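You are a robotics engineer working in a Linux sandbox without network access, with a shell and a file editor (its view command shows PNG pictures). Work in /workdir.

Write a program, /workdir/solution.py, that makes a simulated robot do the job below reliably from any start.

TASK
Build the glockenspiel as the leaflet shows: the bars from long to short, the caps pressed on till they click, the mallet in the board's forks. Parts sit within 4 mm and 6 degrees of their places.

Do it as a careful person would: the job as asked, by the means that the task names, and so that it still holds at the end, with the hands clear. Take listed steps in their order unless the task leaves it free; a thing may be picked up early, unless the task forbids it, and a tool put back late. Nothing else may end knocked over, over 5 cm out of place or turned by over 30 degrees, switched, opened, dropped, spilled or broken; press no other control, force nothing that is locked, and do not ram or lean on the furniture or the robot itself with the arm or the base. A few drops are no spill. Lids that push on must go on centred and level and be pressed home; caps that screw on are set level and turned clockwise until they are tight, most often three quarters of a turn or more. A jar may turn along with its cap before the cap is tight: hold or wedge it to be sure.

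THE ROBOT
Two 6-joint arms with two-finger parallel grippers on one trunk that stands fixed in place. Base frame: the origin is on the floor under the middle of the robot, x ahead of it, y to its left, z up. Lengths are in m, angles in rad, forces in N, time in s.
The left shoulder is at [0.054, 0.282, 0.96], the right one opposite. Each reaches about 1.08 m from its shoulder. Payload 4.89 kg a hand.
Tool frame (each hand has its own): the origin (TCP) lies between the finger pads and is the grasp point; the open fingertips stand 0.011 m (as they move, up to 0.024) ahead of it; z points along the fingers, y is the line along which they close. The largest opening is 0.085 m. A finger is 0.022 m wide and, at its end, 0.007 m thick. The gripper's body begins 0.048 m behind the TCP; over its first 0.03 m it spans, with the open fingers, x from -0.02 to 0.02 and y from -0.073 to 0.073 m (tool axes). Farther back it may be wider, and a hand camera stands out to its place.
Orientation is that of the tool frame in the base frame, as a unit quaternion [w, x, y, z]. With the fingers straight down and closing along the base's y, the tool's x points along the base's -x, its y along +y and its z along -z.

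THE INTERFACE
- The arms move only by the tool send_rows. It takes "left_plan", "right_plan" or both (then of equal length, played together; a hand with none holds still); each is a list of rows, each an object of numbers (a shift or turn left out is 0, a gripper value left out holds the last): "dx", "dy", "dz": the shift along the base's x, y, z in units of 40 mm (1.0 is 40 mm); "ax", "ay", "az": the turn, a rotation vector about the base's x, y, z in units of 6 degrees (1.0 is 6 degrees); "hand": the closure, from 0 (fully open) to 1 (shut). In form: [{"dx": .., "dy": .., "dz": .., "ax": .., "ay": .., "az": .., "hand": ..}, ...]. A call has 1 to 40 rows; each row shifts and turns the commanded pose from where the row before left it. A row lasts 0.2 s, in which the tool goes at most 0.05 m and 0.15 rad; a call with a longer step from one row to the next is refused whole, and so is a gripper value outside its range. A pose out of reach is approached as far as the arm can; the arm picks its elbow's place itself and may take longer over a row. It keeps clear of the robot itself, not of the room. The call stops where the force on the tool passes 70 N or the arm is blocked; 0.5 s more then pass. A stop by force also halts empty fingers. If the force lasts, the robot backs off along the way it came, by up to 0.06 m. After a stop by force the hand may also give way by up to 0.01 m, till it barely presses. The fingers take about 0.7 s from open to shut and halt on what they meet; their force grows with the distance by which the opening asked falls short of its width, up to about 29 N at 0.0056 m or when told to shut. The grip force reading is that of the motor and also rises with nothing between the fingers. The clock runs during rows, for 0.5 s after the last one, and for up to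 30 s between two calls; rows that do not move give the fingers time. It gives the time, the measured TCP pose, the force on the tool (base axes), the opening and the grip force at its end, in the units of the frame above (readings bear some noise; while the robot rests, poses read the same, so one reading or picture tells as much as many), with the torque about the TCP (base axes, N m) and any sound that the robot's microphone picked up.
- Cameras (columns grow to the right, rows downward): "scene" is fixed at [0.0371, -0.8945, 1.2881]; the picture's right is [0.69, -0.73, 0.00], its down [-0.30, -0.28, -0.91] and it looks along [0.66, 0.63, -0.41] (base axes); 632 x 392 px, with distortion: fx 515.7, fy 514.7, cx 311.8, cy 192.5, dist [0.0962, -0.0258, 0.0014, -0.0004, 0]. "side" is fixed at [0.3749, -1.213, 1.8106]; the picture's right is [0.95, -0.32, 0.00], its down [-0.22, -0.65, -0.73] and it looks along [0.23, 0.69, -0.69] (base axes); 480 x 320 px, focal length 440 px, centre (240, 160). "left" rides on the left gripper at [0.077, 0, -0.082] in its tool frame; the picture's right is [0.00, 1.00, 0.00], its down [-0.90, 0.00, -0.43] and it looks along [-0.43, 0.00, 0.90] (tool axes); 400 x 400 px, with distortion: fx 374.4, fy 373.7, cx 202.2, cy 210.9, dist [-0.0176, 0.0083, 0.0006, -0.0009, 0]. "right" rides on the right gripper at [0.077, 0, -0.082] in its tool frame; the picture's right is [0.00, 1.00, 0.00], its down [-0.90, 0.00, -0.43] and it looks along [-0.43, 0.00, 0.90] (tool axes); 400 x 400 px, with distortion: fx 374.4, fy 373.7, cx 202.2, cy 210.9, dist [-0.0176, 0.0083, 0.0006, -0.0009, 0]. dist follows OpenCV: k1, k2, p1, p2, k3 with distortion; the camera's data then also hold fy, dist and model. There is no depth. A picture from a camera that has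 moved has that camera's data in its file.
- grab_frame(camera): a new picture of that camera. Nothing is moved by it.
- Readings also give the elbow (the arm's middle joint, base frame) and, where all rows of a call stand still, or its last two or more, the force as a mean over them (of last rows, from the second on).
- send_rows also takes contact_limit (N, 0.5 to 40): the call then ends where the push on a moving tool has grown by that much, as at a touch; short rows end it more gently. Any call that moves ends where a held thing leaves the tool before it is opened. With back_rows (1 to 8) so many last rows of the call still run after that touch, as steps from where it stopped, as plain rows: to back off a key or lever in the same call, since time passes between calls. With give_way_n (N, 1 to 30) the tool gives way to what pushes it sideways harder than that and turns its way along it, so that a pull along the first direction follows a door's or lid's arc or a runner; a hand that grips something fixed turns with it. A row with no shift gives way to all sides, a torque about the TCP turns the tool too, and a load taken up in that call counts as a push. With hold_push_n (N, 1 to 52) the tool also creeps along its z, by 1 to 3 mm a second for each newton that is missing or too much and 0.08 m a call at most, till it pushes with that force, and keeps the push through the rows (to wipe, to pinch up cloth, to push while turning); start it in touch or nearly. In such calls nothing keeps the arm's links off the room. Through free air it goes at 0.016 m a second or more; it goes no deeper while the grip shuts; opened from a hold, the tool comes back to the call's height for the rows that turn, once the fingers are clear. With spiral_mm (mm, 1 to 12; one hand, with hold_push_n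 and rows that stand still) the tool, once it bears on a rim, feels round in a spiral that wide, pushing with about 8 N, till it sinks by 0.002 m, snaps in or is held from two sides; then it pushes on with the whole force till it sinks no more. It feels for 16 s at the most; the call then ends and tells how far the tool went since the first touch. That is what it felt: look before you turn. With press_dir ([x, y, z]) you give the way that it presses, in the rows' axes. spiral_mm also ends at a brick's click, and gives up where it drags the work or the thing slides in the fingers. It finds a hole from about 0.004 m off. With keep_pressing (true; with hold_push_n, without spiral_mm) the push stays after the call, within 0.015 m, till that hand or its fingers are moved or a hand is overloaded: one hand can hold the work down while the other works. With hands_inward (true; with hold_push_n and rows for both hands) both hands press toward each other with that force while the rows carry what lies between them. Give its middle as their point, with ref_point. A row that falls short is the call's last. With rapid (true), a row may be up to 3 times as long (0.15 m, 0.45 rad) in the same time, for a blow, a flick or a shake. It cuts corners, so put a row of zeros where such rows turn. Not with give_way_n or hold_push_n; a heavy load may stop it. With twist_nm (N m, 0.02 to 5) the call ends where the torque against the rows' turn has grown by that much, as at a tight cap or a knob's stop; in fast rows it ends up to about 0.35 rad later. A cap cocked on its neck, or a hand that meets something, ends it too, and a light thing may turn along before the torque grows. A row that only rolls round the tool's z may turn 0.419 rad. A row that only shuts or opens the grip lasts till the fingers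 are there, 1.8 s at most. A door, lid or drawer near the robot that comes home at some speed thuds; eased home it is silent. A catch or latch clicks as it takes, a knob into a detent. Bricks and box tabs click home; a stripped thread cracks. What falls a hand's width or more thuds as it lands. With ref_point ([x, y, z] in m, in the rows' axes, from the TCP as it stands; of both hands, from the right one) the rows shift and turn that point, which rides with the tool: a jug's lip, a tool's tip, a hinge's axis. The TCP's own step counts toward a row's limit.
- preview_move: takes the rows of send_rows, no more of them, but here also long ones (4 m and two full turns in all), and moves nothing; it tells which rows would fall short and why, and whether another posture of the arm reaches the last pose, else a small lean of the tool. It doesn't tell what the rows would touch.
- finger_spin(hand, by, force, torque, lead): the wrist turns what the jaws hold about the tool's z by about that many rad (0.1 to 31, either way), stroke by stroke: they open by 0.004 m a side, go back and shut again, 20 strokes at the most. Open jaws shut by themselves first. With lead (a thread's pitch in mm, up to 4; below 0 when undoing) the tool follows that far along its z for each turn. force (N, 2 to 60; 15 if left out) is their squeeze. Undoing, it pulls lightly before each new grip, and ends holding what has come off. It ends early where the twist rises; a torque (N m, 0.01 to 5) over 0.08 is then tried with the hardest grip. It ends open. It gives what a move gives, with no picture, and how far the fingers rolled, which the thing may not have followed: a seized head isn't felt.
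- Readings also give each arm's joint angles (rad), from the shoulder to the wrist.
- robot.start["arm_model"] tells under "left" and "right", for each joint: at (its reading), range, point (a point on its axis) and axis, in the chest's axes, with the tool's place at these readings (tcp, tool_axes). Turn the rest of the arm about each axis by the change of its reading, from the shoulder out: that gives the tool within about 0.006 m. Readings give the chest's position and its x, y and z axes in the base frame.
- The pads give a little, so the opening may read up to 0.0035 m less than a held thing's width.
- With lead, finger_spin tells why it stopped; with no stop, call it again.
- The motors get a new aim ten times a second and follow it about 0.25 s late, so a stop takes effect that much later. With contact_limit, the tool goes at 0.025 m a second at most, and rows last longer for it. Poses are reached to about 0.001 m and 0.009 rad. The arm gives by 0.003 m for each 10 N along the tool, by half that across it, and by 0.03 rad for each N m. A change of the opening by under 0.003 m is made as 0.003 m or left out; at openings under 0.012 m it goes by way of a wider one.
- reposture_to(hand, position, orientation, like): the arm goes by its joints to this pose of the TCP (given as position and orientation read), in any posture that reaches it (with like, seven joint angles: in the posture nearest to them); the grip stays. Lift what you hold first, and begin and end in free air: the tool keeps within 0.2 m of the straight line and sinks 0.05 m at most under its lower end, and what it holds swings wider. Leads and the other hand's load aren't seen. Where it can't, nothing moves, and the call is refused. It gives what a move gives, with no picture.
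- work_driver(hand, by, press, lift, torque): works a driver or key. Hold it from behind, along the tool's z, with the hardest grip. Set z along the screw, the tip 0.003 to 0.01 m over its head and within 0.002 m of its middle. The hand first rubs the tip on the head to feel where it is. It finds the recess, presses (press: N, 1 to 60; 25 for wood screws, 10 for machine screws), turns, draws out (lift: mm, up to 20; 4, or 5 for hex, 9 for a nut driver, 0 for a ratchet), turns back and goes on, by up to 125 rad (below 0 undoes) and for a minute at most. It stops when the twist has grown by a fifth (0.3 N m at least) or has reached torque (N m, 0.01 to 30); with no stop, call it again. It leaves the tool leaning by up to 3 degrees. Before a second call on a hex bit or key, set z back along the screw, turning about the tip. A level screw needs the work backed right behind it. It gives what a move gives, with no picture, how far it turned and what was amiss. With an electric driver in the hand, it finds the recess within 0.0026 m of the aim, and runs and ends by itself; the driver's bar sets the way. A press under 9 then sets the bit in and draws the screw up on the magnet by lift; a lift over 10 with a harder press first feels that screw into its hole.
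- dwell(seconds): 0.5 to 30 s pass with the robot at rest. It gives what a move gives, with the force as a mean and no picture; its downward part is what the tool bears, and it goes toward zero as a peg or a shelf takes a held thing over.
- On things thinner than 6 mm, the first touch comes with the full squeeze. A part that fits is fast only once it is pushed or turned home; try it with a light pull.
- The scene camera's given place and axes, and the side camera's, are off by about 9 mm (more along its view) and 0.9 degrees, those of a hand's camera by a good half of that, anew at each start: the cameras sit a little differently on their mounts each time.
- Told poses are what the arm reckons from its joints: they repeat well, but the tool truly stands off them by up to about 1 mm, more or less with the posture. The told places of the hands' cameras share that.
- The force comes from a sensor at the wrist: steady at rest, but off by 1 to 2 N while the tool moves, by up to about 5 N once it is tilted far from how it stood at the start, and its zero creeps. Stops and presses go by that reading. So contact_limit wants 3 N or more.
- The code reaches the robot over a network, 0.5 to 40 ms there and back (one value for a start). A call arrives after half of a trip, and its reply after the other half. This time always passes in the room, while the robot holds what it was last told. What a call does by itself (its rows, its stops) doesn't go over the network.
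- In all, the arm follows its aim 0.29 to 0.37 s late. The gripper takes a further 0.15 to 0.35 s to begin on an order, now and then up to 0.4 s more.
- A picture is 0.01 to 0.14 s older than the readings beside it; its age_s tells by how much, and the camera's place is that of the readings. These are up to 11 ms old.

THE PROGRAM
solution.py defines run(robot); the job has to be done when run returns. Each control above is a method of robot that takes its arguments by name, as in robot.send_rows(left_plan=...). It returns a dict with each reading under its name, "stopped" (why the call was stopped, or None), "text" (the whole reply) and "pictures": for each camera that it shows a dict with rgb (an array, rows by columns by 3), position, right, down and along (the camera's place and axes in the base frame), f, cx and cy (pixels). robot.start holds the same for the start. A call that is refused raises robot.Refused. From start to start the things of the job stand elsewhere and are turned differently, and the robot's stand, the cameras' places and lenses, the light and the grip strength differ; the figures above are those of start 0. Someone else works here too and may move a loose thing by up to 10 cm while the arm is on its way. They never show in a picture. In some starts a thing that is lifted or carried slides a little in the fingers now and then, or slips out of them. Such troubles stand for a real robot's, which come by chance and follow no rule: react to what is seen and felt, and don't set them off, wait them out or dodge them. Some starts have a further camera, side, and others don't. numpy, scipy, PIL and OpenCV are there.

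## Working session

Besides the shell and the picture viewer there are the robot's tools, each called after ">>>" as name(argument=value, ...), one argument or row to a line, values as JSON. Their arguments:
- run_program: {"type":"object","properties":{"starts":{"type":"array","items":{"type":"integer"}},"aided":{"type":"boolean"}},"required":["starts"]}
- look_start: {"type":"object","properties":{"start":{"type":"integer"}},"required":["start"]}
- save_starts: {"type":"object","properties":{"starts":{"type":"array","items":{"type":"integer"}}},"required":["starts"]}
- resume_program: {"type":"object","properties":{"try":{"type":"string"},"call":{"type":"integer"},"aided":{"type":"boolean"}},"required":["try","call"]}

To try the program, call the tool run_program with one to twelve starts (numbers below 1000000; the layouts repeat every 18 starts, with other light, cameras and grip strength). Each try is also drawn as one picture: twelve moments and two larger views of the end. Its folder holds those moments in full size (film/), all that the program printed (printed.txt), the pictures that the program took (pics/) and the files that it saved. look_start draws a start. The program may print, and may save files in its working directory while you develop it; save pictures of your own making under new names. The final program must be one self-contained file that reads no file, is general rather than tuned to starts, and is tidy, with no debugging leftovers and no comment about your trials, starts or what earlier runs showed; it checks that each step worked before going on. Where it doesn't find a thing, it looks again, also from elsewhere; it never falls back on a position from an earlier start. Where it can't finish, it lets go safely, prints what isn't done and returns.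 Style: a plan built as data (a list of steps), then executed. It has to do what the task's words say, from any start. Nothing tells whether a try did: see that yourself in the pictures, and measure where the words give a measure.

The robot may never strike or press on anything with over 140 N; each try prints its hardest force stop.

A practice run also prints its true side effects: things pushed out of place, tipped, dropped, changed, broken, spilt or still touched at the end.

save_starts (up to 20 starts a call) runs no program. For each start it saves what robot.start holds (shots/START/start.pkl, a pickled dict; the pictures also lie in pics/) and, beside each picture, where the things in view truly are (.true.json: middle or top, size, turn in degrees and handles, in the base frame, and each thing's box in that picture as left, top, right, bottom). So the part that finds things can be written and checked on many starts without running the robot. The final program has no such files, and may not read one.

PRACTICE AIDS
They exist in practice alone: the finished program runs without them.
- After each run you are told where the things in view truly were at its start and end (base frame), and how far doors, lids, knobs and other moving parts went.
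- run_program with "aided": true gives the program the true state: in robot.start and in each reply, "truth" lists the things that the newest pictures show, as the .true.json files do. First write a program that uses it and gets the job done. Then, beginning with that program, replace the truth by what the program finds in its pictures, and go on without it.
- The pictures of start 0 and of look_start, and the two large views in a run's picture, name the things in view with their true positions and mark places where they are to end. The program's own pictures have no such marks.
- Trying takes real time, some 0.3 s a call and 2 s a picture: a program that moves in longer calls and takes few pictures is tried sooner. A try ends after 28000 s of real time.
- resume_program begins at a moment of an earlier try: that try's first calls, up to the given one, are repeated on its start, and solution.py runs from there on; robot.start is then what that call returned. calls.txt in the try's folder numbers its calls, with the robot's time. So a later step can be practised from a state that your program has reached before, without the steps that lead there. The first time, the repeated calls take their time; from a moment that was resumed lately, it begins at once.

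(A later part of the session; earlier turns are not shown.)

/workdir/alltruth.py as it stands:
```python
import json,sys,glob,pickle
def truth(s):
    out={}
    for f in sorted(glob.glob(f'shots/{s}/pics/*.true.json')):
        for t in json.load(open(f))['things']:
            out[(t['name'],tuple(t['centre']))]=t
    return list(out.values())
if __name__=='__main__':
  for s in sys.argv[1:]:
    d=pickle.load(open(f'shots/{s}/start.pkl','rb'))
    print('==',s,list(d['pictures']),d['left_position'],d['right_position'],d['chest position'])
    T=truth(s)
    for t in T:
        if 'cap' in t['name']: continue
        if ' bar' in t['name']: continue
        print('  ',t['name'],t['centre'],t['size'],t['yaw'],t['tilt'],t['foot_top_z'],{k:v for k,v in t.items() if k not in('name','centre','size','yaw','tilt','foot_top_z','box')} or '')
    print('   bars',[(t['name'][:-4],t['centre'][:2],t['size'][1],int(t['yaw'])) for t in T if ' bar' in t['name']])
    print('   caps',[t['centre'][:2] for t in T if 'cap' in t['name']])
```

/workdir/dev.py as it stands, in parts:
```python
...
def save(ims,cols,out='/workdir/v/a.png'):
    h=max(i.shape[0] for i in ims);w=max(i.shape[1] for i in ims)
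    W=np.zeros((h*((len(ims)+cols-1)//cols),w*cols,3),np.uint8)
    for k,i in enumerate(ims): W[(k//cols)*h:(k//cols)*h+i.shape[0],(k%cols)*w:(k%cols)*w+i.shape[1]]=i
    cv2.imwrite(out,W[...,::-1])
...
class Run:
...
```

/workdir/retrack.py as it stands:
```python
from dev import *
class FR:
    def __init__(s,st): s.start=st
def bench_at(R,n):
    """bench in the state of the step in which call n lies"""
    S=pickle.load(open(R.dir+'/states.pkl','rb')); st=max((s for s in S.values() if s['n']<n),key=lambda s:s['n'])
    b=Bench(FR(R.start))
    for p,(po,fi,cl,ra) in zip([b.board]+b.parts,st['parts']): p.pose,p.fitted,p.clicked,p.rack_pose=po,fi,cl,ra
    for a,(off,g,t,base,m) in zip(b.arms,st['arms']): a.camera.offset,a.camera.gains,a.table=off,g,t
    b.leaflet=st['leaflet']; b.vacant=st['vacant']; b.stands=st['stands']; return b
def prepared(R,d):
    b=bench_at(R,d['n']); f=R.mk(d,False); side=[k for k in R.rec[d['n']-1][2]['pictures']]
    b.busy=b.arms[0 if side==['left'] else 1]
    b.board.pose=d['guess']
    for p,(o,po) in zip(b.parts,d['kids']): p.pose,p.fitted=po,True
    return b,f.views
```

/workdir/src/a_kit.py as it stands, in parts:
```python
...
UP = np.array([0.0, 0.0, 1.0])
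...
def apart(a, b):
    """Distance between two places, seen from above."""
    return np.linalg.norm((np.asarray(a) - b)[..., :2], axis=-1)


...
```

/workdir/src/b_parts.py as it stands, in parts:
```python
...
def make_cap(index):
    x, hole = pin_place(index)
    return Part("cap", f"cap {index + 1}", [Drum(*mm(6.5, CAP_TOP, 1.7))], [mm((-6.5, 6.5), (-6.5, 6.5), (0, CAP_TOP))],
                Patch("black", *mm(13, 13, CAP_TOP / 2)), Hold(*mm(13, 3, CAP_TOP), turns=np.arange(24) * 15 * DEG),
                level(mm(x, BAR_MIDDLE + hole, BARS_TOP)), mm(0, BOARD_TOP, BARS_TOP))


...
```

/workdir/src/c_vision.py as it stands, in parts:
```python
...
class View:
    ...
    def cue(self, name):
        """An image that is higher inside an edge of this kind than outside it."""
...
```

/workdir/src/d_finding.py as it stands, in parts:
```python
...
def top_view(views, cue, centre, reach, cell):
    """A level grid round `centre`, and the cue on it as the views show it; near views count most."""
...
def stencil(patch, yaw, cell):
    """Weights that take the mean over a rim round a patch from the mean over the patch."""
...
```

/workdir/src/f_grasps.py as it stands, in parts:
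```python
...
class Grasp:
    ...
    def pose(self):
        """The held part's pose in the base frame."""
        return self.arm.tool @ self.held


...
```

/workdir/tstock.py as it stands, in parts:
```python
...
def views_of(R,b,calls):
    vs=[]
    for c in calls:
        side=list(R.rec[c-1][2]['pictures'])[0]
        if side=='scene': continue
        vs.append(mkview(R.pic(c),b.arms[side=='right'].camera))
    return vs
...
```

```bash
cd /workdir && cat src/h_build.py; cat d_log.py
```

```text
# ---------------------------------------------------------------- building

POISE = 22 * MM
TOUCH = 5.0
WIPE_PUSH, FEEL_PUSH, CAP_PUSH = 3.0, 12.0, 52.0
DOWN = [0, 0, -1]
NUDGES = mm(0, 0, 1.5, -1.5)  # along the held part, where the camera tells its place least well
HELD_SLACKS = {"rail": slack((2, 0.7, 0.7), (0.5, 1.5, 0.5)), "bar": slack((3, 0.7, 1.5), (1.5, 3, 0.7)),
               "cap": slack((3, 0.7, 0.4), (1, 2, 0.01)), "mallet": slack((3, 0.4, 2), (0.01, 3, 0.3))}


def sits_right(part, fit):
    most = slack((3, 2.5, 4), (90, 2.6, 1.6)) if part.kind == "mallet" else slack((3, 3, 3), (4, 3, 4))
    return bool(fit.good(0.5, 10) and np.all(np.abs(fit.off) < most))


class Builder:
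    """Takes the parts and fits them, one at a time."""

    def __init__(self, bench):
        self.bench = bench
        self.grasp = None
        self.taken_from = None  # the pose that the last part had when it was taken
        self.left_at = None  # the place where it left the hand

    # ------------------------------------------------------------ taking a part

    def easiest_grasp(self, part):
        """A grasp for the part, or None; of the caps, which are all alike, for the nearest upright one."""
        bench, goal = self.bench, self.bench.goal(part)
        alike = [cap for cap in bench.loose_caps if bench.stands_upright(cap)] if part.kind == "cap" else [part]
        for place in sorted((other.pose for other in alike), key=lambda place: apart(place[:3, 3], goal[:3, 3])):
            other = next(other for other in bench.parts if other.pose is place)
            other.pose, part.pose = part.pose, place
            if grasp := plan_grasp(part, goal, bench.arms, bench.room(without=part)):
                return grasp
        return None

    def choose(self, part):
        if part.kind != "cap" and part.pose is None:
            self.bench.search(part, self.left_at)
        grasp = self.easiest_grasp(part)
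        if grasp is None and part.kind == "cap":
            self.retrieve(part)
            grasp = self.easiest_grasp(part)
        if grasp is None:
            raise Trouble(f"no hand gets at the {part.name}")
        return grasp

    def pick(self, part):
        bench = self.bench
        for _ in range(4):
            grasp = self.choose(part)
            arm, part.pose = grasp.arm, turned(part.pose, grasp.pick_turn)
            bench.travel(arm, bench.aloft(part.pose @ inverse(grasp.held)), opening=grasp.opening)
            if bench.confirm(part, arm.look()):
                break
        else:
            raise Trouble(f"the {part.name} doesn't stay where it was seen")
        self.grab(grasp)
        self.see_held()

    def grab(self, grasp):
        """Go down on the part from above and shut the fingers on it."""
        arm, part = grasp.arm, grasp.part
        tool = part.pose @ inverse(grasp.held)
        self.bench.forget_stand(part)
        arm.move(raised(tool, 30 * MM))
        if arm.move(tool, contact_limit=TOUCH):
            raise Trouble(f"the fingers met something on their way to the {part.name}")
        arm.grip(0.0)
        grasp.held = inverse(arm.tool) @ part.pose
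        self.grasp, self.taken_from, part.pose = grasp, part.pose, None
        if not self.holding():
            self.release()
            raise Trouble(f"the fingers didn't shut on the {part.name}")

    def holding(self):
        return -4.5 * MM < self.grasp.arm.opening - self.grasp.part.hold.width < 3 * MM

    def see_held(self):
        """Measure how the part lies in the hand; gives the view, less what the part hides."""
        grasp, part = self.grasp, self.grasp.part
        if not self.holding():
            raise Trouble(f"the {part.name} isn't in the hand")
        view = grasp.arm.look()
        fit = max((measure(part.outline, grasp.pose, HELD_SLACKS[part.kind], [view], reaches)
                   for reaches in (NARROW, (24, *WIDE))), key=lambda fit: fit.found)
        if fit.good(0.6, 6):
            grasp.held = inverse(grasp.arm.tool) @ fit.pose
        elif part.kind in ("rail", "bar"):  # a cap may not show on a dark ground, nor a ball behind the fingers
            raise Trouble(f"the {part.name} doesn't lie in the hand as it should")
        return view.behind(part.room(grasp.pose))

    # ------------------------------------------------------------ seating it

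    def seat(self, height=0.0):
        """The pose that the held part has when it is this high over its seat."""
        grasp = self.grasp
        return raised(turned(self.bench.goal(grasp.part), grasp.seat_turn) @ pose((grasp.nudge, 0, 0)), height)

    def miss(self, height):
        """How far the held part's corners are from where they would be this high over its seat: aside, and up."""
        ends = corners(self.grasp.part.boxes[0])
        off = apply(self.grasp.pose, ends) - apply(self.seat(height), ends)
        return apart(off, 0).max(), np.abs(off[:, 2]).max()

    def align(self):
        """Bring the held part right over its seat, measuring both in the same pictures."""
        bench, grasp, arm = self.bench, self.grasp, self.grasp.arm
        first = self.seat(50 * MM) @ inverse(grasp.held)
        if grasp.part.kind == "rail":
            end = apply(self.seat(), mm(-PEG_X, 0, 0))
            first = shifted(first, end - apply(first @ arm.mount, (0, -0.04, 0.24)))
        bench.travel(arm, bench.aloft(first, grasp.load), grasp.load)
        views = []
        for _ in range(4):
            views = views[:1] + [self.see_held()]
            if not bench.track(views):
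                raise Trouble("the board isn't where it was")
            aside, up = self.miss(POISE)
            if aside < 0.9 * MM and up < 3 * MM:
                return
            target = self.seat(POISE) @ inverse(grasp.held)
            if aside > 10 * MM:
                bench.travel(arm, raised(target, 25 * MM), grasp.load)
            arm.settle(target, apply(grasp.held, corners(grasp.part.boxes[0])))

    def lower(self):
        """Lower the held part onto its pegs or pins; tells whether it went on."""
        grasp, arm, drop = self.grasp, self.grasp.arm, DROPS[self.grasp.part.kind]
        arm.snapped = False
        arm.move(raised(arm.tool, self.seat(drop)[2, 3] - grasp.pose[2, 3]), contact_limit=TOUCH)
        if grasp.part.kind == "cap":
            if self.miss(0)[1] > 6 * MM:
                arm.send([{}] * 6, hold_push_n=FEEL_PUSH, press_dir=DOWN, spiral_mm=3)
                self.bench.track([self.see_held()])
            grasp.part.clicked = arm.snapped
            aside, up = self.miss(0)
            return arm.snapped or (self.holding() and aside < 4.5 * MM and up < 6 * MM)
        self.see_held()
        aside, up = self.miss(drop)
        return aside < 2.5 * MM + abs(grasp.nudge) and up < 4 * MM

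    def release(self):
        """Open the fingers a little and draw them up."""
        arm = self.grasp.arm
        arm.grip(max(self.grasp.part.hold.width, arm.opening, 8 * MM) + RELEASE_SPARE)
        self.grasp, self.left_at = None, arm.tool[:3, 3]
        arm.move(raised(arm.tool, 50 * MM), pace=0.4)

    def inspect(self, part, arm):
        """Tells whether the part is seen on its seat: from where the hand is, or else from round about."""
        bench, goal = self.bench, self.bench.goal(part)
        views = [arm.look()]
        for looks in ([], SEAT_LOOKS):
            part.pose, part.fitted = goal, True
            fits = bench.track(views + bench.tour(arm, looks, goal[:3, 3]), doubted=[part])
            if fits and sits_right(part, fits[part]):
                return True
        part.pose, part.fitted = None, False
        return False

    def fit(self, part):
        self.pick(part)
        arm = self.grasp.arm
        for self.grasp.nudge in NUDGES:
            self.align()
            if self.lower():
                break
        else:
            raise Trouble(f"the {part.name} won't go on")
        self.release()
        if not self.inspect(part, arm):
            raise Trouble(f"the {part.name} doesn't sit right")
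        if part.kind in ("rail", "cap") and abs(self.taken_from[2, 3] - arm.table) < 3 * MM:
            self.bench.vacant.append(self.taken_from[:3, 3])

    def touch_top(self, cap):
        """Set the shut fingertips of one hand on a cap; gives that arm."""
        top = apply(cap.pose, CAP_MIDDLE) + CAP_MIDDLE
        arm, tool = plan_press(top, self.bench.ready_arms(), self.bench.room(without=cap))
        self.bench.travel(arm, raised(tool, 15 * MM), opening=0.0)
        arm.snapped = False
        arm.move(raised(tool, -3 * MM), contact_limit=TOUCH)
        return arm

    def press(self, cap):
        """Press a cap till it clicks."""
        if cap.clicked:
            return
        arm = self.touch_top(cap)
        arm.send([{}] * 8, hold_push_n=CAP_PUSH, press_dir=DOWN)
        cap.clicked = arm.snapped
        arm.move(raised(arm.tool, 30 * MM), pace=0.4)
        if not cap.clicked:
            raise Trouble(f"{cap.name} didn't click")

    def review(self):
        """Look over the whole instrument; the rails, now covered, are judged by the bars on them."""
        bench, centre = self.bench, self.bench.board.pose[:3, 3] + BARS_TOP * MM * UP
        shown = [part for part in bench.parts if part.kind != "rail"]
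        fits = bench.track(bench.tour(bench.nearer_arm(centre), SEAT_LOOKS, centre), doubted=shown)
        amiss = [part.name for part in shown if not (fits and sits_right(part, fits[part]))]
        if amiss:
            raise Trouble("not seen in place: " + ", ".join(amiss))

    # ------------------------------------------------------------ after a mishap

    def retrieve(self, cap):
        """Find a cap, and work on it till it stands on its hole where it can be taken."""
        bench = self.bench
        for _ in range(7):
            if cap.pose is None or not bench.examine(cap):
                bench.search(cap, self.left_at)
            room = bench.room(without=cap)
            if bench.stands_upright(cap):
                if plan_grasp(cap, bench.goal(cap), bench.arms, room):
                    return
                self.draw_out(cap)
            elif tipping := plan_tipping(cap, bench.vacant, bench.arms, room):
                self.tip_over(*tipping)
            else:
                self.draw_out(cap)
        raise Trouble("a fallen cap couldn't be stood up")

    def tip_over(self, grasp, drop):
        self.bench.travel(grasp.arm, self.bench.aloft(grasp.part.pose @ inverse(grasp.held)), opening=grasp.opening)
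        self.grab(grasp)
        self.set_down(drop)

    def draw_out(self, cap):
        """Wipe a cap that the fingers can't get round out into the open."""
        middle = apply(cap.pose, CAP_MIDDLE)
        shift = way_out(middle, self.bench.room(without=cap))
        arm = self.touch_top(cap)
        self.bench.forget_stand(cap)
        cap.pose, self.left_at = None, middle + shift
        arm.move(shifted(arm.tool, shift), pace=0.08, hold_push_n=WIPE_PUSH, press_dir=DOWN)
        arm.move(raised(arm.tool, 40 * MM), pace=0.4)

    def regroup(self, part=None):
        """Find everything anew, and see to the caps that don't stand where they stood."""
        self.bench.take_stock()
        for cap in self.bench.loose_caps:
            if part in self.bench.caps and not self.bench.stands_upright(cap):
                try:
                    self.retrieve(cap)
                except Trouble as trouble:
                    print(f"Leaving a cap for later: {trouble}.")
                    self.put_back()

    def set_down(self, tool):
        arm = self.grasp.arm
        self.bench.travel(arm, raised(tool, 25 * MM), self.grasp.load)
        arm.move(tool, contact_limit=TOUCH)
        self.grasp.part.pose = self.grasp.pose
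        self.release()

    def put_back(self):
        """Set down what the hand still holds where it was taken from."""
        if self.grasp and self.grasp.arm.opening > 2 * MM:
            self.set_down(raised(self.taken_from @ inverse(self.grasp.held), -2 * MM))
        elif self.grasp:
            self.grasp, self.left_at = None, self.grasp.arm.tool[:3, 3]


# ---------------------------------------------------------------- the plan

TRIES = 4


@dataclass
class Step:
    """What is to be done, the action that does and checks it, and what goes before another try."""
    words: str
    action: callable
    subject: tuple = ()
    afresh: callable = None


def make_plan(bench, builder):
    plan = [Step("find the board", bench.find_board)]
    plan += [Step(f"calibrate the {arm.side} camera", bench.calibrate, (arm,)) for arm in bench.arms]
    plan += [Step("find the leaflet", bench.find_leaflet), Step("find the parts", bench.find_parts)]
    for part in bench.parts:
        plan.append(Step(f"fit the {part.name}", builder.fit, (part,), builder.regroup))
        if part.kind == "cap":
            plan.append(Step(f"press {part.name} home", builder.press, (part,), builder.regroup))
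    return plan + [Step("check the instrument", builder.review, (), builder.regroup)]


def carry_out(step, builder):
    """Tells whether the step worked, at once or at a later try."""
    for attempt in range(TRIES):
        try:
            builder.put_back()
            if attempt and step.afresh:
                step.afresh(*step.subject)
            step.action(*step.subject)
            return True
        except (Trouble, builder.bench.robot.Refused) as trouble:
            print(f"Trying to {step.words}: {trouble}.")
    return False


def run(robot):
    bench = Bench(robot)
    builder = Builder(bench)
    plan = make_plan(bench, builder)
    while plan and carry_out(plan[0], builder):
        plan.pop(0)
    if plan:
        print("Not done:", "; ".join(step.words for step in plan))
    carry_out(Step("clear the hands", bench.park_all), builder)
# ---- dev recorder
import zlib as _zl, pickle as _pk, time as _tm, traceback as _tb, sys as _sys
_LOG=open('log.txt','w'); _REC=[]; _N=[0]; _VIEWS=[]
def _l(*a): print(*a,file=_LOG,flush=True)
def _f(T): return '(%.1f %.1f %.1f|y%.1f t%.1f)'%(*(T[:3,3]*1000),np.degrees(yaw_of(T)),np.degrees(tilt_of(T)))
def _d(d): return '(%.2f %.2f %.2f|%.2f %.2f %.2f)'%(*(d[:3]*1000),*np.degrees(d[3:]))
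def _who():
    f=_sys._getframe(2)
    while f.f_code.co_name in('send','move','grip'): f=f.f_back
    return f.f_code.co_name
class _Rec:
    def __init__(s,r): s._r=r; s.start=r.start; s.Refused=r.Refused
    def __getattr__(s,n):
        def call(**k):
            r=getattr(s._r,n)(**k); _N[0]+=1
            for c,p in (r.get('pictures') or {}).items(): p['call']=_N[0]
            q=dict(r); q['pictures']={c:{a:b for a,b in p.items() if a!='rgb'} for c,p in (r.get('pictures') or {}).items()}
            _REC.append((n,k,q))
            if n=='grab_frame' and r.get('truth') and 'TRUTH' in globals(): _l('   truth',_N[0],[(t['name'],t['centre'],t['tilt']) for t in r['truth'] if TRUTH in t['name'] and (t['tilt']>5 or TRUTH!='cap')])
            if n!='grab_frame' and n!='preview_move':
                h='left' if 'left_plan' in k or k.get('hand')=='left' else 'right'; rows=k.get(h+'_plan',[])
                o={a:b for a,b in k.items() if 'plan' not in a}
                ex={a:b for a,b in r.items() if not a.startswith(("left_","right_","chest")) and "joints allow" not in a and "stopped" not in a and a not in('text','pictures','stopped','time_s','truth')}
                _l('   #%d %s %s n%d'%(_N[0],_who(),h[0],len(rows)),o or '','t%.0f'%r['time_s'],np.round(np.array(r[h+'_position'])*1000,1),'F',r[h+'_contact_force'],'w%.1f'%(r[h+'_width']*1000),(r['stopped'] or '').split('): ')[-1][:30],str(ex or '')[:200],('TEXT '+r['text'][:60]+' .. '+r['text'][-150:]).replace(chr(10),'|') if 'hold_push_n' in k and 'VERB' in globals() else '')
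            return r
        return call
def _ser(o): return [(type(x).__name__,{k:(_ser(v) if k=='outline' else _pack(v) if k=='hiders' else v) for k,v in x.__dict__.items()}) for x in o]
def _pack(h): return (np.float32([a for a,b in h]),np.float32([b for a,b in h]))
_solve=solve
def solve(fits,*a,**k):
    _solve(fits,*a,**k); fr=_sys._getframe(1)
    while fr.f_code.co_name in('measure','measure_loose','fit_among_others','<listcomp>','<genexpr>'): fr=fr.f_back
    who=fr.f_code.co_name; p=fr.f_locals.get('part') or fr.f_locals.get('cap'); f=fits[0]; name=getattr(p,'name','')
    if who not in('candidates','examine') or f.support>0.55: _VIEWS.append(dict(who=who,n=_N[0],name=name,outline=_ser(f.outline),guess=f.guess,pose=f.pose,slack=f.slack,sup=f.support,count=f.count,kids=[(_ser(g.outline),g.pose) for g in fits[1:]],views=[(v.picture.get('call'),v.camera.offset,v.camera.gains,_zl.compress(np.packbits(v.free>0.5).tobytes())) for v in f.views]))
    calls=[v.picture.get('call') for v in f.views]
    if who=='track':
        _l('  track',len(fits),calls,_f(f.pose),'d',_d(f.off),'sup %.2f'%(sum(g.found for g in fits)/max(1,sum(g.visible for g in fits))))
        for q,g in fr.f_locals['fits'].items():
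            if q in fr.f_locals['doubted']: _l('  seated',q.name,calls,_d(g.off),'sup %.2f n%d'%(g.support,g.count))
    elif who not in('candidates','examine') or f.support>0.55: _l('  fit',who,name,calls,_f(f.pose),'d',_d(f.off),'sup %.2f n%d'%(f.support,f.count))
    if len(a)>1: _l('  camera',_d(difference(np.eye(4),a[1].offset)),a[1].gains)
    return fits
_pg=plan_grasp
def plan_grasp(part,*a,**k):
    t=_tm.process_time(); g=_pg(part,*a,**k)
    if g is None: _l('plan',part.name,'NONE',_f(part.pose))
    else:
        T=inverse(g.held); _l('plan',part.name,_f(part.pose),g.arm.side,'lean %.0f cant %.0f'%(np.degrees(np.arcsin(-T[2,0])),np.degrees(np.arcsin(T[2,1]))),'x %.0f open %.0f turns %.0f %.0f'%(T[0,3]*1000,g.opening*1000,np.degrees(g.pick_turn),np.degrees(g.seat_turn)),'%.1fs'%(_tm.process_time()-t))
    return g
_ti=Trouble.__init__
def _tinit(s,*a): _l('TROUBLE #%d'%_N[0],*a); _ti(s,*a)
Trouble.__init__=_tinit
_STATES={}; _co=carry_out
def carry_out(step,builder):
    b=builder.bench
    _STATES[step.words]=dict(n=_N[0],parts=[(p.pose,p.fitted,p.clicked,p.rack_pose) for p in [b.board]+b.parts],arms=[(a.camera.offset,a.camera.gains,a.table,a.base,a.mount) for a in b.arms],leaflet=b.leaflet,vacant=list(b.vacant),stands=list(b.stands),busy=b.arms.index(b.busy) if b.busy else None)
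    _l('STEP',step.words,'after #%d'%_N[0]); return _co(step,builder)
_run=run
def run(robot):
    t=_tm.time()
    w=_Rec(robot)
    try: _run(w)
    except BaseException: _l(_tb.format_exc()); print(_tb.format_exc()[-400:])
    finally:
        st=dict(w.start)
        _pk.dump((st,_REC),open('rec.pkl','wb')); _pk.dump(_VIEWS,open('fits.pkl','wb')); _pk.dump(_STATES,open('states.pkl','wb')); _l('real %.0f cpu %.0f'%(_tm.time()-t,_tm.process_time()))

_pt=plan_tipping
def plan_tipping(cap,*a,**k):
    t=_tm.process_time(); r=_pt(cap,*a,**k)
    if r is None: _l('tipping NONE',_f(cap.pose)); return None
    g,drop=r; T=cap.pose@inverse(g.held)
    _l('tipping',_f(cap.pose),np.round(cap.pose[:3,2],2),g.arm.side,'pick',_f(T),'drop',_f(drop),'->',_f(drop@g.held),'%.1fs'%(_tm.process_time()-t)); return g,drop
_he=hole_end
def hole_end(p,v):
    q=_he(p,v); _l('hole_end',_f(q),np.round(q[:3,2],2)); return q

_ex=Bench.examine; _ma=match; _SC=[]
def match(*a):
    r=_ma(*a); _SC.append(r[0]); return r
def _examine(b,cap):
    _SC.clear(); p=cap.pose; r=_ex(b,cap); _l('examined #%d'%_N[0],_f(p),'%.2f'%max(_SC),r); return r
Bench.examine=_examine
_wo=way_out
def way_out(m,r):
    s=_wo(m,r); _l('way_out',np.round(m*1000),np.round(s*1000)); return s
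```

```bash
cd /workdir && python3 dig.py 024_start10 024_start11 024_start15 024_start16 024_start24 024_start25 024_start36
```

```text
== 024_start10 real 806 cpu 74 snaps 8 spirals 0 relower {} minsup {'rack': 0.86, 'firm': 0.95, 'ated': 0.84} seat [1.1 1.7 2.  0.6 0.5 0.4]
   #389 it slipped out of the fingers
== 024_start11 real 733 cpu 59 snaps 8 spirals 0 relower {} minsup {'rack': 0.74, 'firm': 0.95, 'ated': 0.87} seat [1.5 1.6 1.2 0.5 0.8 0.7]
   222 held purple bar [-0.4, 0.0, -2.2, -0.1, 0.0, -0.2] 0.97
   260 held cap 1 [4.3, 0.3, 0.0, -0.0, 0.0, -0.0] 1.00
   280 held cap 2 [-5.1, -0.1, -0.1, 0.0, -0.2, -0.0] 0.56
== 024_start15 real 845 cpu 71 snaps 8 spirals 1 relower {'red rail': 2, 'green rail': 4, 'orange bar': 2} minsup {'rack': 0.77, 'firm': 0.86, 'ated': 0.91} seat [2.1 1.5 2.  1.5 1.2 0.9]
   64 held red rail [0.1, 2.4, 0.4, -0.2, -0.2, -0.6] 0.95
   214 held orange bar [1.5, -0.1, -0.8, -0.0, -3.2, 0.4] 0.98
   329 held pink bar [0.1, 1.9, -0.1, -0.2, 0.2, -0.3] 0.96
   347 held cap 1 [0.8, 2.3, 0.0, -0.5, -0.2, -0.0] 0.94
   396 held cap 3 [1.0, 2.1, 0.0, -0.6, -0.1, -0.0] 0.78
   418 held cap 4 [0.1, 2.0, 0.0, -0.5, -0.2, -0.0] 0.95
   428 held cap 4 [2.3, -0.4, 0.1, 0.1, 0.1, 0.0] 1.00
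   445 held cap 5 [0.5, 1.9, -0.0, -0.4, 0.0, 0.0] 0.94
   466 held cap 6 [0.6, 2.0, -0.0, -0.5, -0.0, -0.0] 0.87
   511 held cap 8 [0.7, 2.3, -0.0, -0.5, -0.0, 0.0] 0.93
== 024_start16 real 798 cpu 69 snaps 8 spirals 0 relower {} minsup {'rack': 0.86, 'firm': 0.93, 'ated': 0.84} seat [1.2 1.6 1.9 0.6 0.8 0.7]
   #334 it slipped out of the fingers
== 024_start24 real 754 cpu 60 snaps 8 spirals 1 relower {} minsup {'rack': 0.69, 'firm': 0.91, 'ated': 0.86} seat [1.8 1.2 1.7 0.7 1.4 0.6]
   88 held green rail [0.2, -2.1, 0.1, 0.3, -0.7, -0.0] 0.96
   91 held green rail [-1.9, 0.9, -0.2, -0.0, 0.8, 0.0] 0.99
== 024_start25 real 983 cpu 101 snaps 8 spirals 0 relower {'orange bar': 7} minsup {'rack': 0.72, 'firm': 0.7, 'ated': 0.71} seat [1.4 1.3 1.2 0.7 0.5 0.5]
   #177 the orange bar doesn't lie in the hand as it should
   #421 it slipped out of the fingers
   133 held orange bar [-3.6, 0.8, 4.7, -0.4, 2.8, -0.4] 0.74
   135 held orange bar [3.0, -0.6, -4.4, 0.5, -2.6, 0.4] 0.76
   138 held orange bar [0.8, -0.1, -0.2, 0.0, -0.4, 0.1] 0.75
   141 held orange bar [3.0, -0.8, -4.8, 0.8, -3.3, 0.2] 0.78
   156 held orange bar [-5.5, 0.9, 3.4, -0.2, 1.0, -0.2] 0.69
   160 held orange bar [-0.1, -0.2, 1.4, -0.1, 1.3, -0.2] 0.67
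   163 held orange bar [-0.2, -0.1, -0.0, 0.1, 1.6, 0.0] 0.63
   166 held orange bar [3.9, -1.3, -5.8, 0.0, -3.3, 0.3] 0.68
   171 held orange bar [-4.8, 0.9, 3.4, -0.0, 1.0, 0.0] 0.69
   173 held orange bar [-2.2, 0.4, 2.4, 0.1, 1.2, -0.1] 0.64
   175 held orange bar [-0.4, 0.0, 0.4, 0.2, 0.2, -0.1] 0.64
   177 held orange bar [-0.0, -0.0, 0.1, 0.1, -0.1, -0.0] 0.59
== 024_start36 real 736 cpu 66 snaps 8 spirals 0 relower {} minsup {'rack': 0.87, 'firm': 0.13, 'ated': 0.77} seat [1.1 1.3 0.8 1.  0.7 0.7]
   83 held green rail [2.0, 0.8, -0.9, -0.1, -1.3, 0.0] 0.91
   86 held green rail [-2.9, -0.3, 1.6, -0.0, 1.1, 0.1] 0.98
```

```bash
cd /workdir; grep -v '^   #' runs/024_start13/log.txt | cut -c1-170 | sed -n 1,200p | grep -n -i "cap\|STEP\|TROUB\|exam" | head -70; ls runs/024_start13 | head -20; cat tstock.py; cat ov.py
```

```text
1:STEP find the board after #0
8:STEP calibrate the left camera after #7
11:STEP calibrate the right camera after #17
14:STEP find the leaflet after #28
15:STEP find the parts after #33
71:  fit candidates cap 1 [54, 52, 56] (1020.4 -273.8 719.2|y-0.0 t0.0) d (3.75 -1.86 0.02|-0.00 0.00 -0.00) sup 0.98 n77
72:  fit candidates cap 1 [52, 50, 58] (954.5 -36.0 719.2|y-0.0 t0.0) d (0.87 -1.10 0.01|-0.00 -0.00 -0.00) sup 1.00 n78
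73:  fit candidates cap 1 [56, 58] (675.0 -336.5 719.2|y0.0 t0.0) d (3.41 -1.57 -0.01|0.00 0.00 0.00) sup 1.00 n52
74:  fit candidates cap 1 [54, 52, 56] (880.7 -261.8 719.2|y0.0 t0.0) d (2.09 -1.90 0.01|0.00 -0.00 0.01) sup 1.00 n78
75:  fit candidates cap 1 [54, 52, 56] (810.4 -268.2 719.2|y0.0 t0.0) d (3.74 -2.27 0.00|0.00 0.00 0.03) sup 0.96 n76
76:  fit candidates cap 1 [56, 58] (652.3 -387.4 719.2|y-0.0 t0.0) d (1.66 -1.43 0.00|0.00 -0.00 -0.00) sup 1.00 n26
77:  fit candidates cap 1 [48, 58] (594.7 -122.6 719.2|y0.0 t0.0) d (1.05 -0.64 -0.00|0.00 0.00 0.00) sup 0.64 n27
78:  fit candidates cap 1 [54] (1171.4 -441.7 719.2|y0.0 t0.0) d (1.74 -1.76 0.01|0.00 0.00 0.00) sup 0.61 n16
79:  fit candidates cap 1 [56] (628.8 -435.3 719.2|y-0.0 t0.0) d (2.16 1.59 -0.00|-0.00 0.00 -0.00) sup 0.56 n14
80:  fit candidates cap 1 [54, 56, 52] (840.9 -376.7 719.2|y0.0 t0.0) d (1.26 0.23 0.00|-0.00 -0.00 0.00) sup 1.00 n52
81:  fit candidates cap 8 [60] (593.6 -434.9 719.2|y0.0 t0.0) d (1.54 1.38 -0.00|-0.00 0.00 0.01) sup 0.66 n16
82:  fit candidates cap 8 [60] (602.8 -223.0 719.2|y0.0 t0.0) d (0.27 0.28 -0.00|-0.00 -0.00 0.00) sup 0.80 n22
83:  fit candidates cap 8 [60] (620.1 -434.9 719.2|y-0.0 t0.0) d (1.01 1.32 -0.00|-0.00 0.00 -0.00) sup 0.65 n12
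84:examined #66 (602.8 -223.0 719.2|y0.0 t0.0) 0.53 False
85:  fit candidates cap 8 [60] (593.6 -434.9 719.2|y0.0 t0.0) d (1.54 1.38 -0.00|-0.00 0.00 0.01) sup 0.66 n16
86:  fit candidates cap 8 [60] (620.1 -434.9 719.2|y-0.0 t0.0) d (1.01 1.32 -0.00|-0.00 0.00 -0.00) sup 0.65 n12
87:examined #70 (593.6 -434.9 719.2|y0.0 t0.0) 0.46 False
88:  fit candidates cap 8 [60] (620.1 -434.9 719.2|y-0.0 t0.0) d (1.01 1.32 -0.00|-0.00 0.00 -0.00) sup 0.65 n12
89:examined #74 (620.1 -434.9 719.2|y-0.0 t0.0) 0.45 False
90:  fit candidates cap 8 [76] (593.0 -123.1 719.2|y-0.0 t0.0) d (0.64 1.40 0.00|-0.00 -0.00 -0.01) sup 0.78 n18
91:  fit candidates cap 8 [76] (714.7 -213.8 719.2|y-0.0 t0.0) d (0.85 -2.28 0.00|-0.00 0.00 -0.01) sup 0.93 n16
92:  fit candidates cap 8 [76] (649.7 -215.5 719.2|y0.0 t0.0) d (0.35 -2.42 0.00|0.00 0.00 0.01) sup 0.69 n13
93:  fit candidates cap 8 [76] (817.1 -209.1 719.2|y-0.0 t0.0) d (1.23 -2.08 0.01|-0.00 0.00 -0.00) sup 0.76 n12
94:  fit candidates cap 8 [76] (755.3 -211.8 719.2|y-0.0 t0.0) d (0.97 -3.26 0.01|0.00 0.00 -0.01) sup 0.80 n15
95:examined #82 (593.0 -123.1 719.2|y-0.0 t0.0) 0.59 False
96:  fit candidates cap 8 [76] (714.7 -213.8 719.2|y-0.0 t0.0) d (0.85 -2.28 0.00|-0.00 0.00 -0.01) sup 0.93 n16
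97:  fit candidates cap 8 [76] (649.7 -215.5 719.2|y0.0 t0.0) d (0.35 -2.42 0.00|0.00 0.00 0.01) sup 0.69 n13
98:  fit candidates cap 8 [76] (817.1 -209.1 719.2|y-0.0 t0.0) d (1.23 -2.08 0.01|-0.00 0.00 -0.00) sup 0.76 n12
99:  fit candidates cap 8 [76] (755.3 -211.8 719.2|y-0.0 t0.0) d (0.97 -3.26 0.01|0.00 0.00 -0.01) sup 0.80 n15
100:  fit candidates cap 8 [84] (547.4 -47.2 719.2|y0.0 t0.0) d (-1.79 -0.38 0.00|0.00 0.00 0.01) sup 0.76 n12
101:  fit candidates cap 8 [84] (673.5 -43.8 728.7|y0.0 t0.0) d (-0.16 1.55 -0.00|-0.00 -0.00 0.01) sup 0.55 n16
102:examined #90 (547.4 -47.2 719.2|y0.0 t0.0) 0.45 False
103:  fit candidates cap 8 [84] (673.5 -43.8 728.7|y0.0 t0.0) d (-0.16 1.55 -0.00|-0.00 -0.00 0.01) sup 0.55 n16
104:examined #96 (673.5 -43.8 728.7|y0.0 t0.0) 0.36 False
105:examined #102 (676.6 -60.3 719.2|y0.0 t0.0) 0.41 False
106:  fit candidates cap 8 [107] (854.7 427.7 718.5|y0.0 t0.0) d (-1.04 1.05 -0.01|-0.00 -0.00 0.00) sup 0.55 n10
107:  fit candidates cap 8 [107] (845.6 466.2 718.5|y-0.0 t0.0) d (-1.16 -2.41 -0.01|0.00 -0.00 -0.00) sup 0.77 n19
108:examined #113 (845.6 466.2 718.5|y-0.0 t0.0) 0.57 False
109:  fit candidates cap 8 [107] (854.7 427.7 718.5|y0.0 t0.0) d (-1.04 1.05 -0.01|-0.00 -0.00 0.00) sup 0.55 n10
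110:examined #119 (728.1 417.4 718.5|y0.0 t0.0) 0.64 False
111:  fit candidates cap 8 [107] (854.7 427.7 718.5|y0.0 t0.0) d (-1.04 1.05 -0.01|-0.00 -0.00 0.00) sup 0.55 n10
112:examined #125 (854.7 427.7 718.5|y0.0 t0.0) 0.51 False
113:  fit candidates cap 8 [130] (791.6 -211.5 719.2|y0.0 t0.0) d (0.64 -3.22 0.00|0.00 -0.00 0.00) sup 0.63 n7
114:  fit candidates cap 8 [130] (769.3 -150.4 719.2|y0.0 t0.0) d (0.88 -2.13 -0.00|0.00 -0.00 0.00) sup 0.66 n6
115:  fit candidates cap 8 [130] (817.8 -209.8 719.2|y0.0 t0.0) d (-0.11 -3.05 0.00|-0.00 0.00 0.02) sup 0.68 n15
116:  fit candidates cap 8 [132] (885.5 315.0 719.2|y-0.0 t0.0) d (-0.27 -1.43 -0.01|0.00 0.00 -0.00) sup 0.72 n5
117:examined #141 (889.7 326.6 718.5|y0.0 t0.0) 0.70 False
118:  fit candidates cap 8 [148] (758.3 -149.6 719.2|y-0.0 t0.0) d (-2.10 -4.08 -0.00|0.00 -0.00 -0.01) sup 0.68 n13
119:  fit candidates cap 8 [150] (534.5 -63.2 719.2|y-0.0 t0.0) d (0.33 0.13 -0.00|-0.00 -0.00 -0.00) sup 0.66 n17
120:examined #156 (534.5 -63.2 719.2|y-0.0 t0.0) 0.44 False
121:examined #167 (697.8 364.0 718.5|y-0.0 t0.0) 0.66 False
122:  fit candidates cap 8 [172] (818.8 -161.8 719.2|y0.0 t0.0) d (-0.62 -4.51 0.01|0.00 -0.00 0.00) sup 0.59 n9
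123:TROUBLE #179 the cap 8 is nowhere to be seen
184:  fit candidates cap 1 [198, 196, 204] (954.5 -35.8 719.2|y-0.0 t0.0) d (0.56 -0.90 0.01|0.00 -0.00 -0.00) sup 1.00 n78
185:  fit candidates cap 1 [200, 198, 202] (1020.3 -273.7 719.2|y-0.0 t0.0) d (3.34 -1.81 0.03|-0.00 0.00 -0.01) sup 0.98 n77
186:  fit candidates cap 1 [202, 204] (675.0 -336.5 719.2|y0.0 t0.0) d (3.04 -1.55 0.00|-0.00 0.00 0.00) sup 1.00 n52
187:  fit candidates cap 1 [200, 198, 202] (810.4 -268.1 719.2|y0.0 t0.0) d (3.43 -2.22 0.03|0.00 0.00 0.03) sup 1.00 n78
188:  fit candidates cap 1 [200, 198, 202] (880.7 -261.8 719.2|y0.0 t0.0) d (4.70 -1.82 0.04|0.00 0.00 0.01) sup 1.00 n78
189:  fit candidates cap 1 [202, 204] (652.6 -387.3 719.2|y-0.0 t0.0) d (1.63 -1.34 0.00|0.00 -0.00 -0.00) sup 1.00 n26
190:  fit candidates cap 1 [202] (593.0 -435.4 719.2|y-0.0 t0.0) d (-0.94 1.55 -0.00|-0.00 -0.00 -0.00) sup 0.56 n10
191:  fit candidates cap 1 [200, 202, 198] (840.9 -376.6 719.2|y0.0 t0.0) d (0.92 0.30 0.01|-0.00 -0.00 0.00) sup 1.00 n52
192:  fit candidates cap 8 [206] (603.1 -221.6 719.2|y0.0 t0.0) d (0.21 0.13 0.00|-0.00 -0.00 0.01) sup 0.88 n17
193:examined #212 (603.1 -221.6 719.2|y0.0 t0.0) 0.56 False
194:  fit candidates cap 8 [214] (594.7 -125.4 719.2|y-0.0 t0.0) d (1.98 -0.85 -0.00|-0.00 0.00 -0.01) sup 0.74 n17
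195:  fit candidates cap 8 [214] (668.6 -333.4 719.2|y0.0 t0.0) d (0.90 -4.82 0.01|0.00 0.00 0.00) sup 0.94 n8
calls.txt
film
film.png
fits.pkl
log.txt
pics
printed.txt
rec.pkl
solution.py
states.pkl
# replay take_stock on recorded views: python3 tstock.py RUN[:k] ...
from retrack import *
from alltruth import truth
import time
def stock_views(R,b,k):
    ds=[d for d in R.fits if d['who']=='track' and len(d['views'])==4 and not any(0 for _ in ())]
    # a take_stock is a track with >=3 views directly after a long series of pictures
    out=[]
    L=open(R.dir+'/log.txt').read().split('\n')
    import re
    for d in R.fits:
        if d['who']!='track': continue
        n=d['n']; m=n; calls=[]
        while m>0:
            name,kw,r=R.rec[m-1]
            if name=='grab_frame': calls.append(m)
            elif any(f['n']==m for f in R.fits): break
            if name=='grab_frame' and m!=n and any(f['n']==m for f in R.fits): calls.pop(); break
            m-=1
        if len(calls)>=9: out.append((n,sorted(calls)))
    return out
def views_of(R,b,calls):
    vs=[]
    for c in calls:
        side=list(R.rec[c-1][2]['pictures'])[0]
        if side=='scene': continue
        vs.append(mkview(R.pic(c),b.arms[side=='right'].camera))
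    return vs
if __name__=='__main__':
  for a in sys.argv[1:]:
    name,k=(a.split(':')+['0'])[:2]; R=Run(name); S=stock_views(R,None,0); n,calls=S[int(k)]
    b=bench_at(R,n); b.busy=b.arms[0]
    if int(k)==0: calls=calls[-12:]
    vs=views_of(R,b,calls)
    for p in b.parts:
        if p.fitted and p.pose is None: p.pose=b.goal(p)
    b.tour=lambda arm,looks,c,vs=vs,b=b: vs if arm is b.arms[0] else []
    t=time.process_time(); b.take_stock(); t=time.process_time()-t
    T=[x for x in truth(int(R.dir.split('start')[-1])%18) if x['name']=='pin cap']
    out=[]
    for c in b.caps:
        if c.fitted: continue
        if c.pose is None: out.append('None'); continue
        e=min(apart(apply(c.pose,CAP_MIDDLE),np.array(x['centre'])) for x in T)*1000
        out.append("%.0f,%.0f"%tuple(c.pose[:2,3]*1000)+("" if tilt_of(c.pose)<.1 and abs(c.pose[2,3]-.72)<.004 else fmt(c.pose)))
    print(a,len(S),n,len(vs),'%.1fs'%t,'missing',[p.name for p in b.parts if p.pose is None and p.kind!='cap'],' '.join(out))
    for t in truth(int(R.dir.split('start')[-1])%18):
        nm=t['name'].replace('felted ',''); p=[p for p in b.parts if p.name==nm]
        if p and p[0].pose is not None and not p[0].fitted and apart(p[0].pose[:3,3],np.array(t['centre']))>0.006: print('   OFF',nm,t['centre'],fmt(p[0].pose))
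# overlay: python3 ov.py RUN scale cols n:who[:k[:view[:x0,y0,x1,y1]]] ...
from dev import *
R=Run(sys.argv[1]); sc=float(sys.argv[2]); ims=[]
for a in sys.argv[4:]:
    p=a.split(':'); n=int(p[0]); crop=[int(c) for c in p[4].split(',')] if len(p)>4 else None
    if len(p)==1 or not p[1]:
        ims.append(draw(View(R.pic(n),Camera()),[],sc,crop=crop)); continue
    f=R.fit(n,p[1],int(p[2]) if len(p)>2 and p[2] else -1)
    ims.append(draw(f.views[int(p[3]) if len(p)>3 and p[3] else -1],[(f.outline,f.pose)]+f.kids,sc,mask=True,crop=crop))
save(ims,int(sys.argv[3]))
```

```bash
cd /workdir && python3 ov.py 024_start13 1 3 48 50 52 54 56 58; ls shots/13 shots/13/pics; python3 -c "
from alltruth import truth
for t in truth(13): print(t['name'],t['centre'],t.get('turn'))"
```

```text
shots/13:
pics
start.pkl

shots/13/pics:
000_left.json
000_left.png
000_left.true.json
000_right.json
000_right.png
000_right.true.json
000_scene.json
000_scene.png
000_scene.true.json
000_side.json
000_side.png
000_side.true.json
glockenspiel board [0.788, 0.07, 0.735] None
red felted rail [0.744, -0.156, 0.739] None
green felted rail [0.756, -0.222, 0.736] None
red bar [0.694, 0.382, 0.734] None
orange bar [0.877, 0.342, 0.734] None
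yellow bar [0.69, 0.272, 0.734] None
green bar [0.849, 0.449, 0.734] None
teal bar [0.89, 0.289, 0.734] None
blue bar [0.696, 0.437, 0.734] None
purple bar [0.863, 0.396, 0.734] None
pink bar [0.692, 0.327, 0.734] None
mallet [0.61, 0.091, 0.741] None
pin cap [0.675, -0.337, 0.726] None
pin cap [0.881, -0.262, 0.726] None
pin cap [0.81, -0.269, 0.726] None
pin cap [0.954, -0.037, 0.726] None
```

View /workdir/v/a.png

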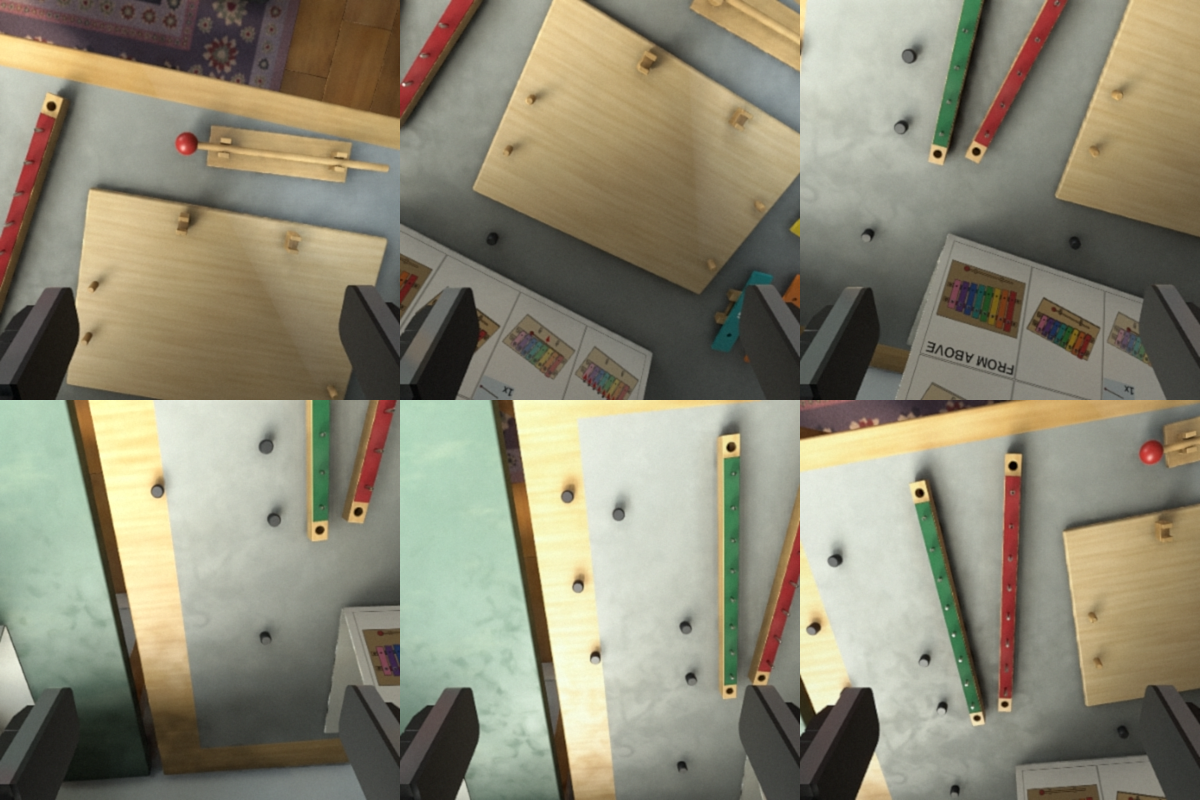

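```bash
cd /workdir && cat retrack.py | head -40; cat > t30.py <<'E'
from tstock import *
R=Run('024_start13'); b=bench_at(R,58); b.busy=b.arms[1]
vs=views_of(R,b,[48,50,52,54,56,58])
ims=[]
for v in vs[3:]:
    ims.append(cv2.resize(v.picture['rgb'],None,fx=1.5,fy=1.5))
for v in vs[3:]:
    ims.append(cv2.resize(np.uint8(255*np.dstack([v.cue('black')]*3)),None,fx=1.5,fy=1.5))
save(ims,3)
cap=make_cap(0)
grid,image=top_view(vs,'black',np.r_[b.board.pose[:2,3],b.table]+cap.patch.height*UP,0.72,0.003)
score=cv2.filter2D(image,-1,stencil(cap.patch,0,0.003))
for i in range(25):
    p=np.unravel_index(score.argmax(),score.shape); print(np.round(grid[p]*1000),score[p].round(2)); score[apart(grid,grid[p])<0.013]=-1
E
python3 t30.py
```

```text
from dev import *
class FR:
    def __init__(s,st): s.start=st
def bench_at(R,n):
    """bench in the state of the step in which call n lies"""
    S=pickle.load(open(R.dir+'/states.pkl','rb')); st=max((s for s in S.values() if s['n']<n),key=lambda s:s['n'])
    b=Bench(FR(R.start))
    for p,(po,fi,cl,ra) in zip([b.board]+b.parts,st['parts']): p.pose,p.fitted,p.clicked,p.rack_pose=po,fi,cl,ra
    for a,(off,g,t,base,m) in zip(b.arms,st['arms']): a.camera.offset,a.camera.gains,a.table=off,g,t
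    b.leaflet=st['leaflet']; b.vacant=st['vacant']; b.stands=st['stands']; return b
def prepared(R,d):
    b=bench_at(R,d['n']); f=R.mk(d,False); side=[k for k in R.rec[d['n']-1][2]['pictures']]
    b.busy=b.arms[0 if side==['left'] else 1]
    b.board.pose=d['guess']
    for p,(o,po) in zip(b.parts,d['kids']): p.pose,p.fitted=po,True
    return b,f.views
[1017. -272.  726.] 0.65
[954. -35. 726.] 0.64
[ 672. -335.  726.] 0.58
[ 879. -260.  726.] 0.56
[ 807. -266.  726.] 0.55
[ 651. -386.  726.] 0.53
[ 594. -437.  726.] 0.49
[ 594. -122.  726.] 0.48
[1170. -440.  726.] 0.47
[ 624. -437.  726.] 0.45
[ 840. -377.  726.] 0.45
[ 603. -221.  726.] 0.44
[1026. -443.  726.] 0.44
[ 579. -437.  726.] 0.44
[1230. -452.  726.] 0.39
[ 609. -437.  726.] 0.38
[1218. -443.  726.] 0.37
[ 750. -389.  726.] 0.35
[1203. -443.  726.] 0.35
[483.  37. 726.] 0.34
[831. 316. 726.] 0.34
[1179.  -86.  726.] 0.32
[1233. -560.  726.] 0.32
[ 750. -209.  726.] 0.32
[ 951. -443.  726.] 0.31
```

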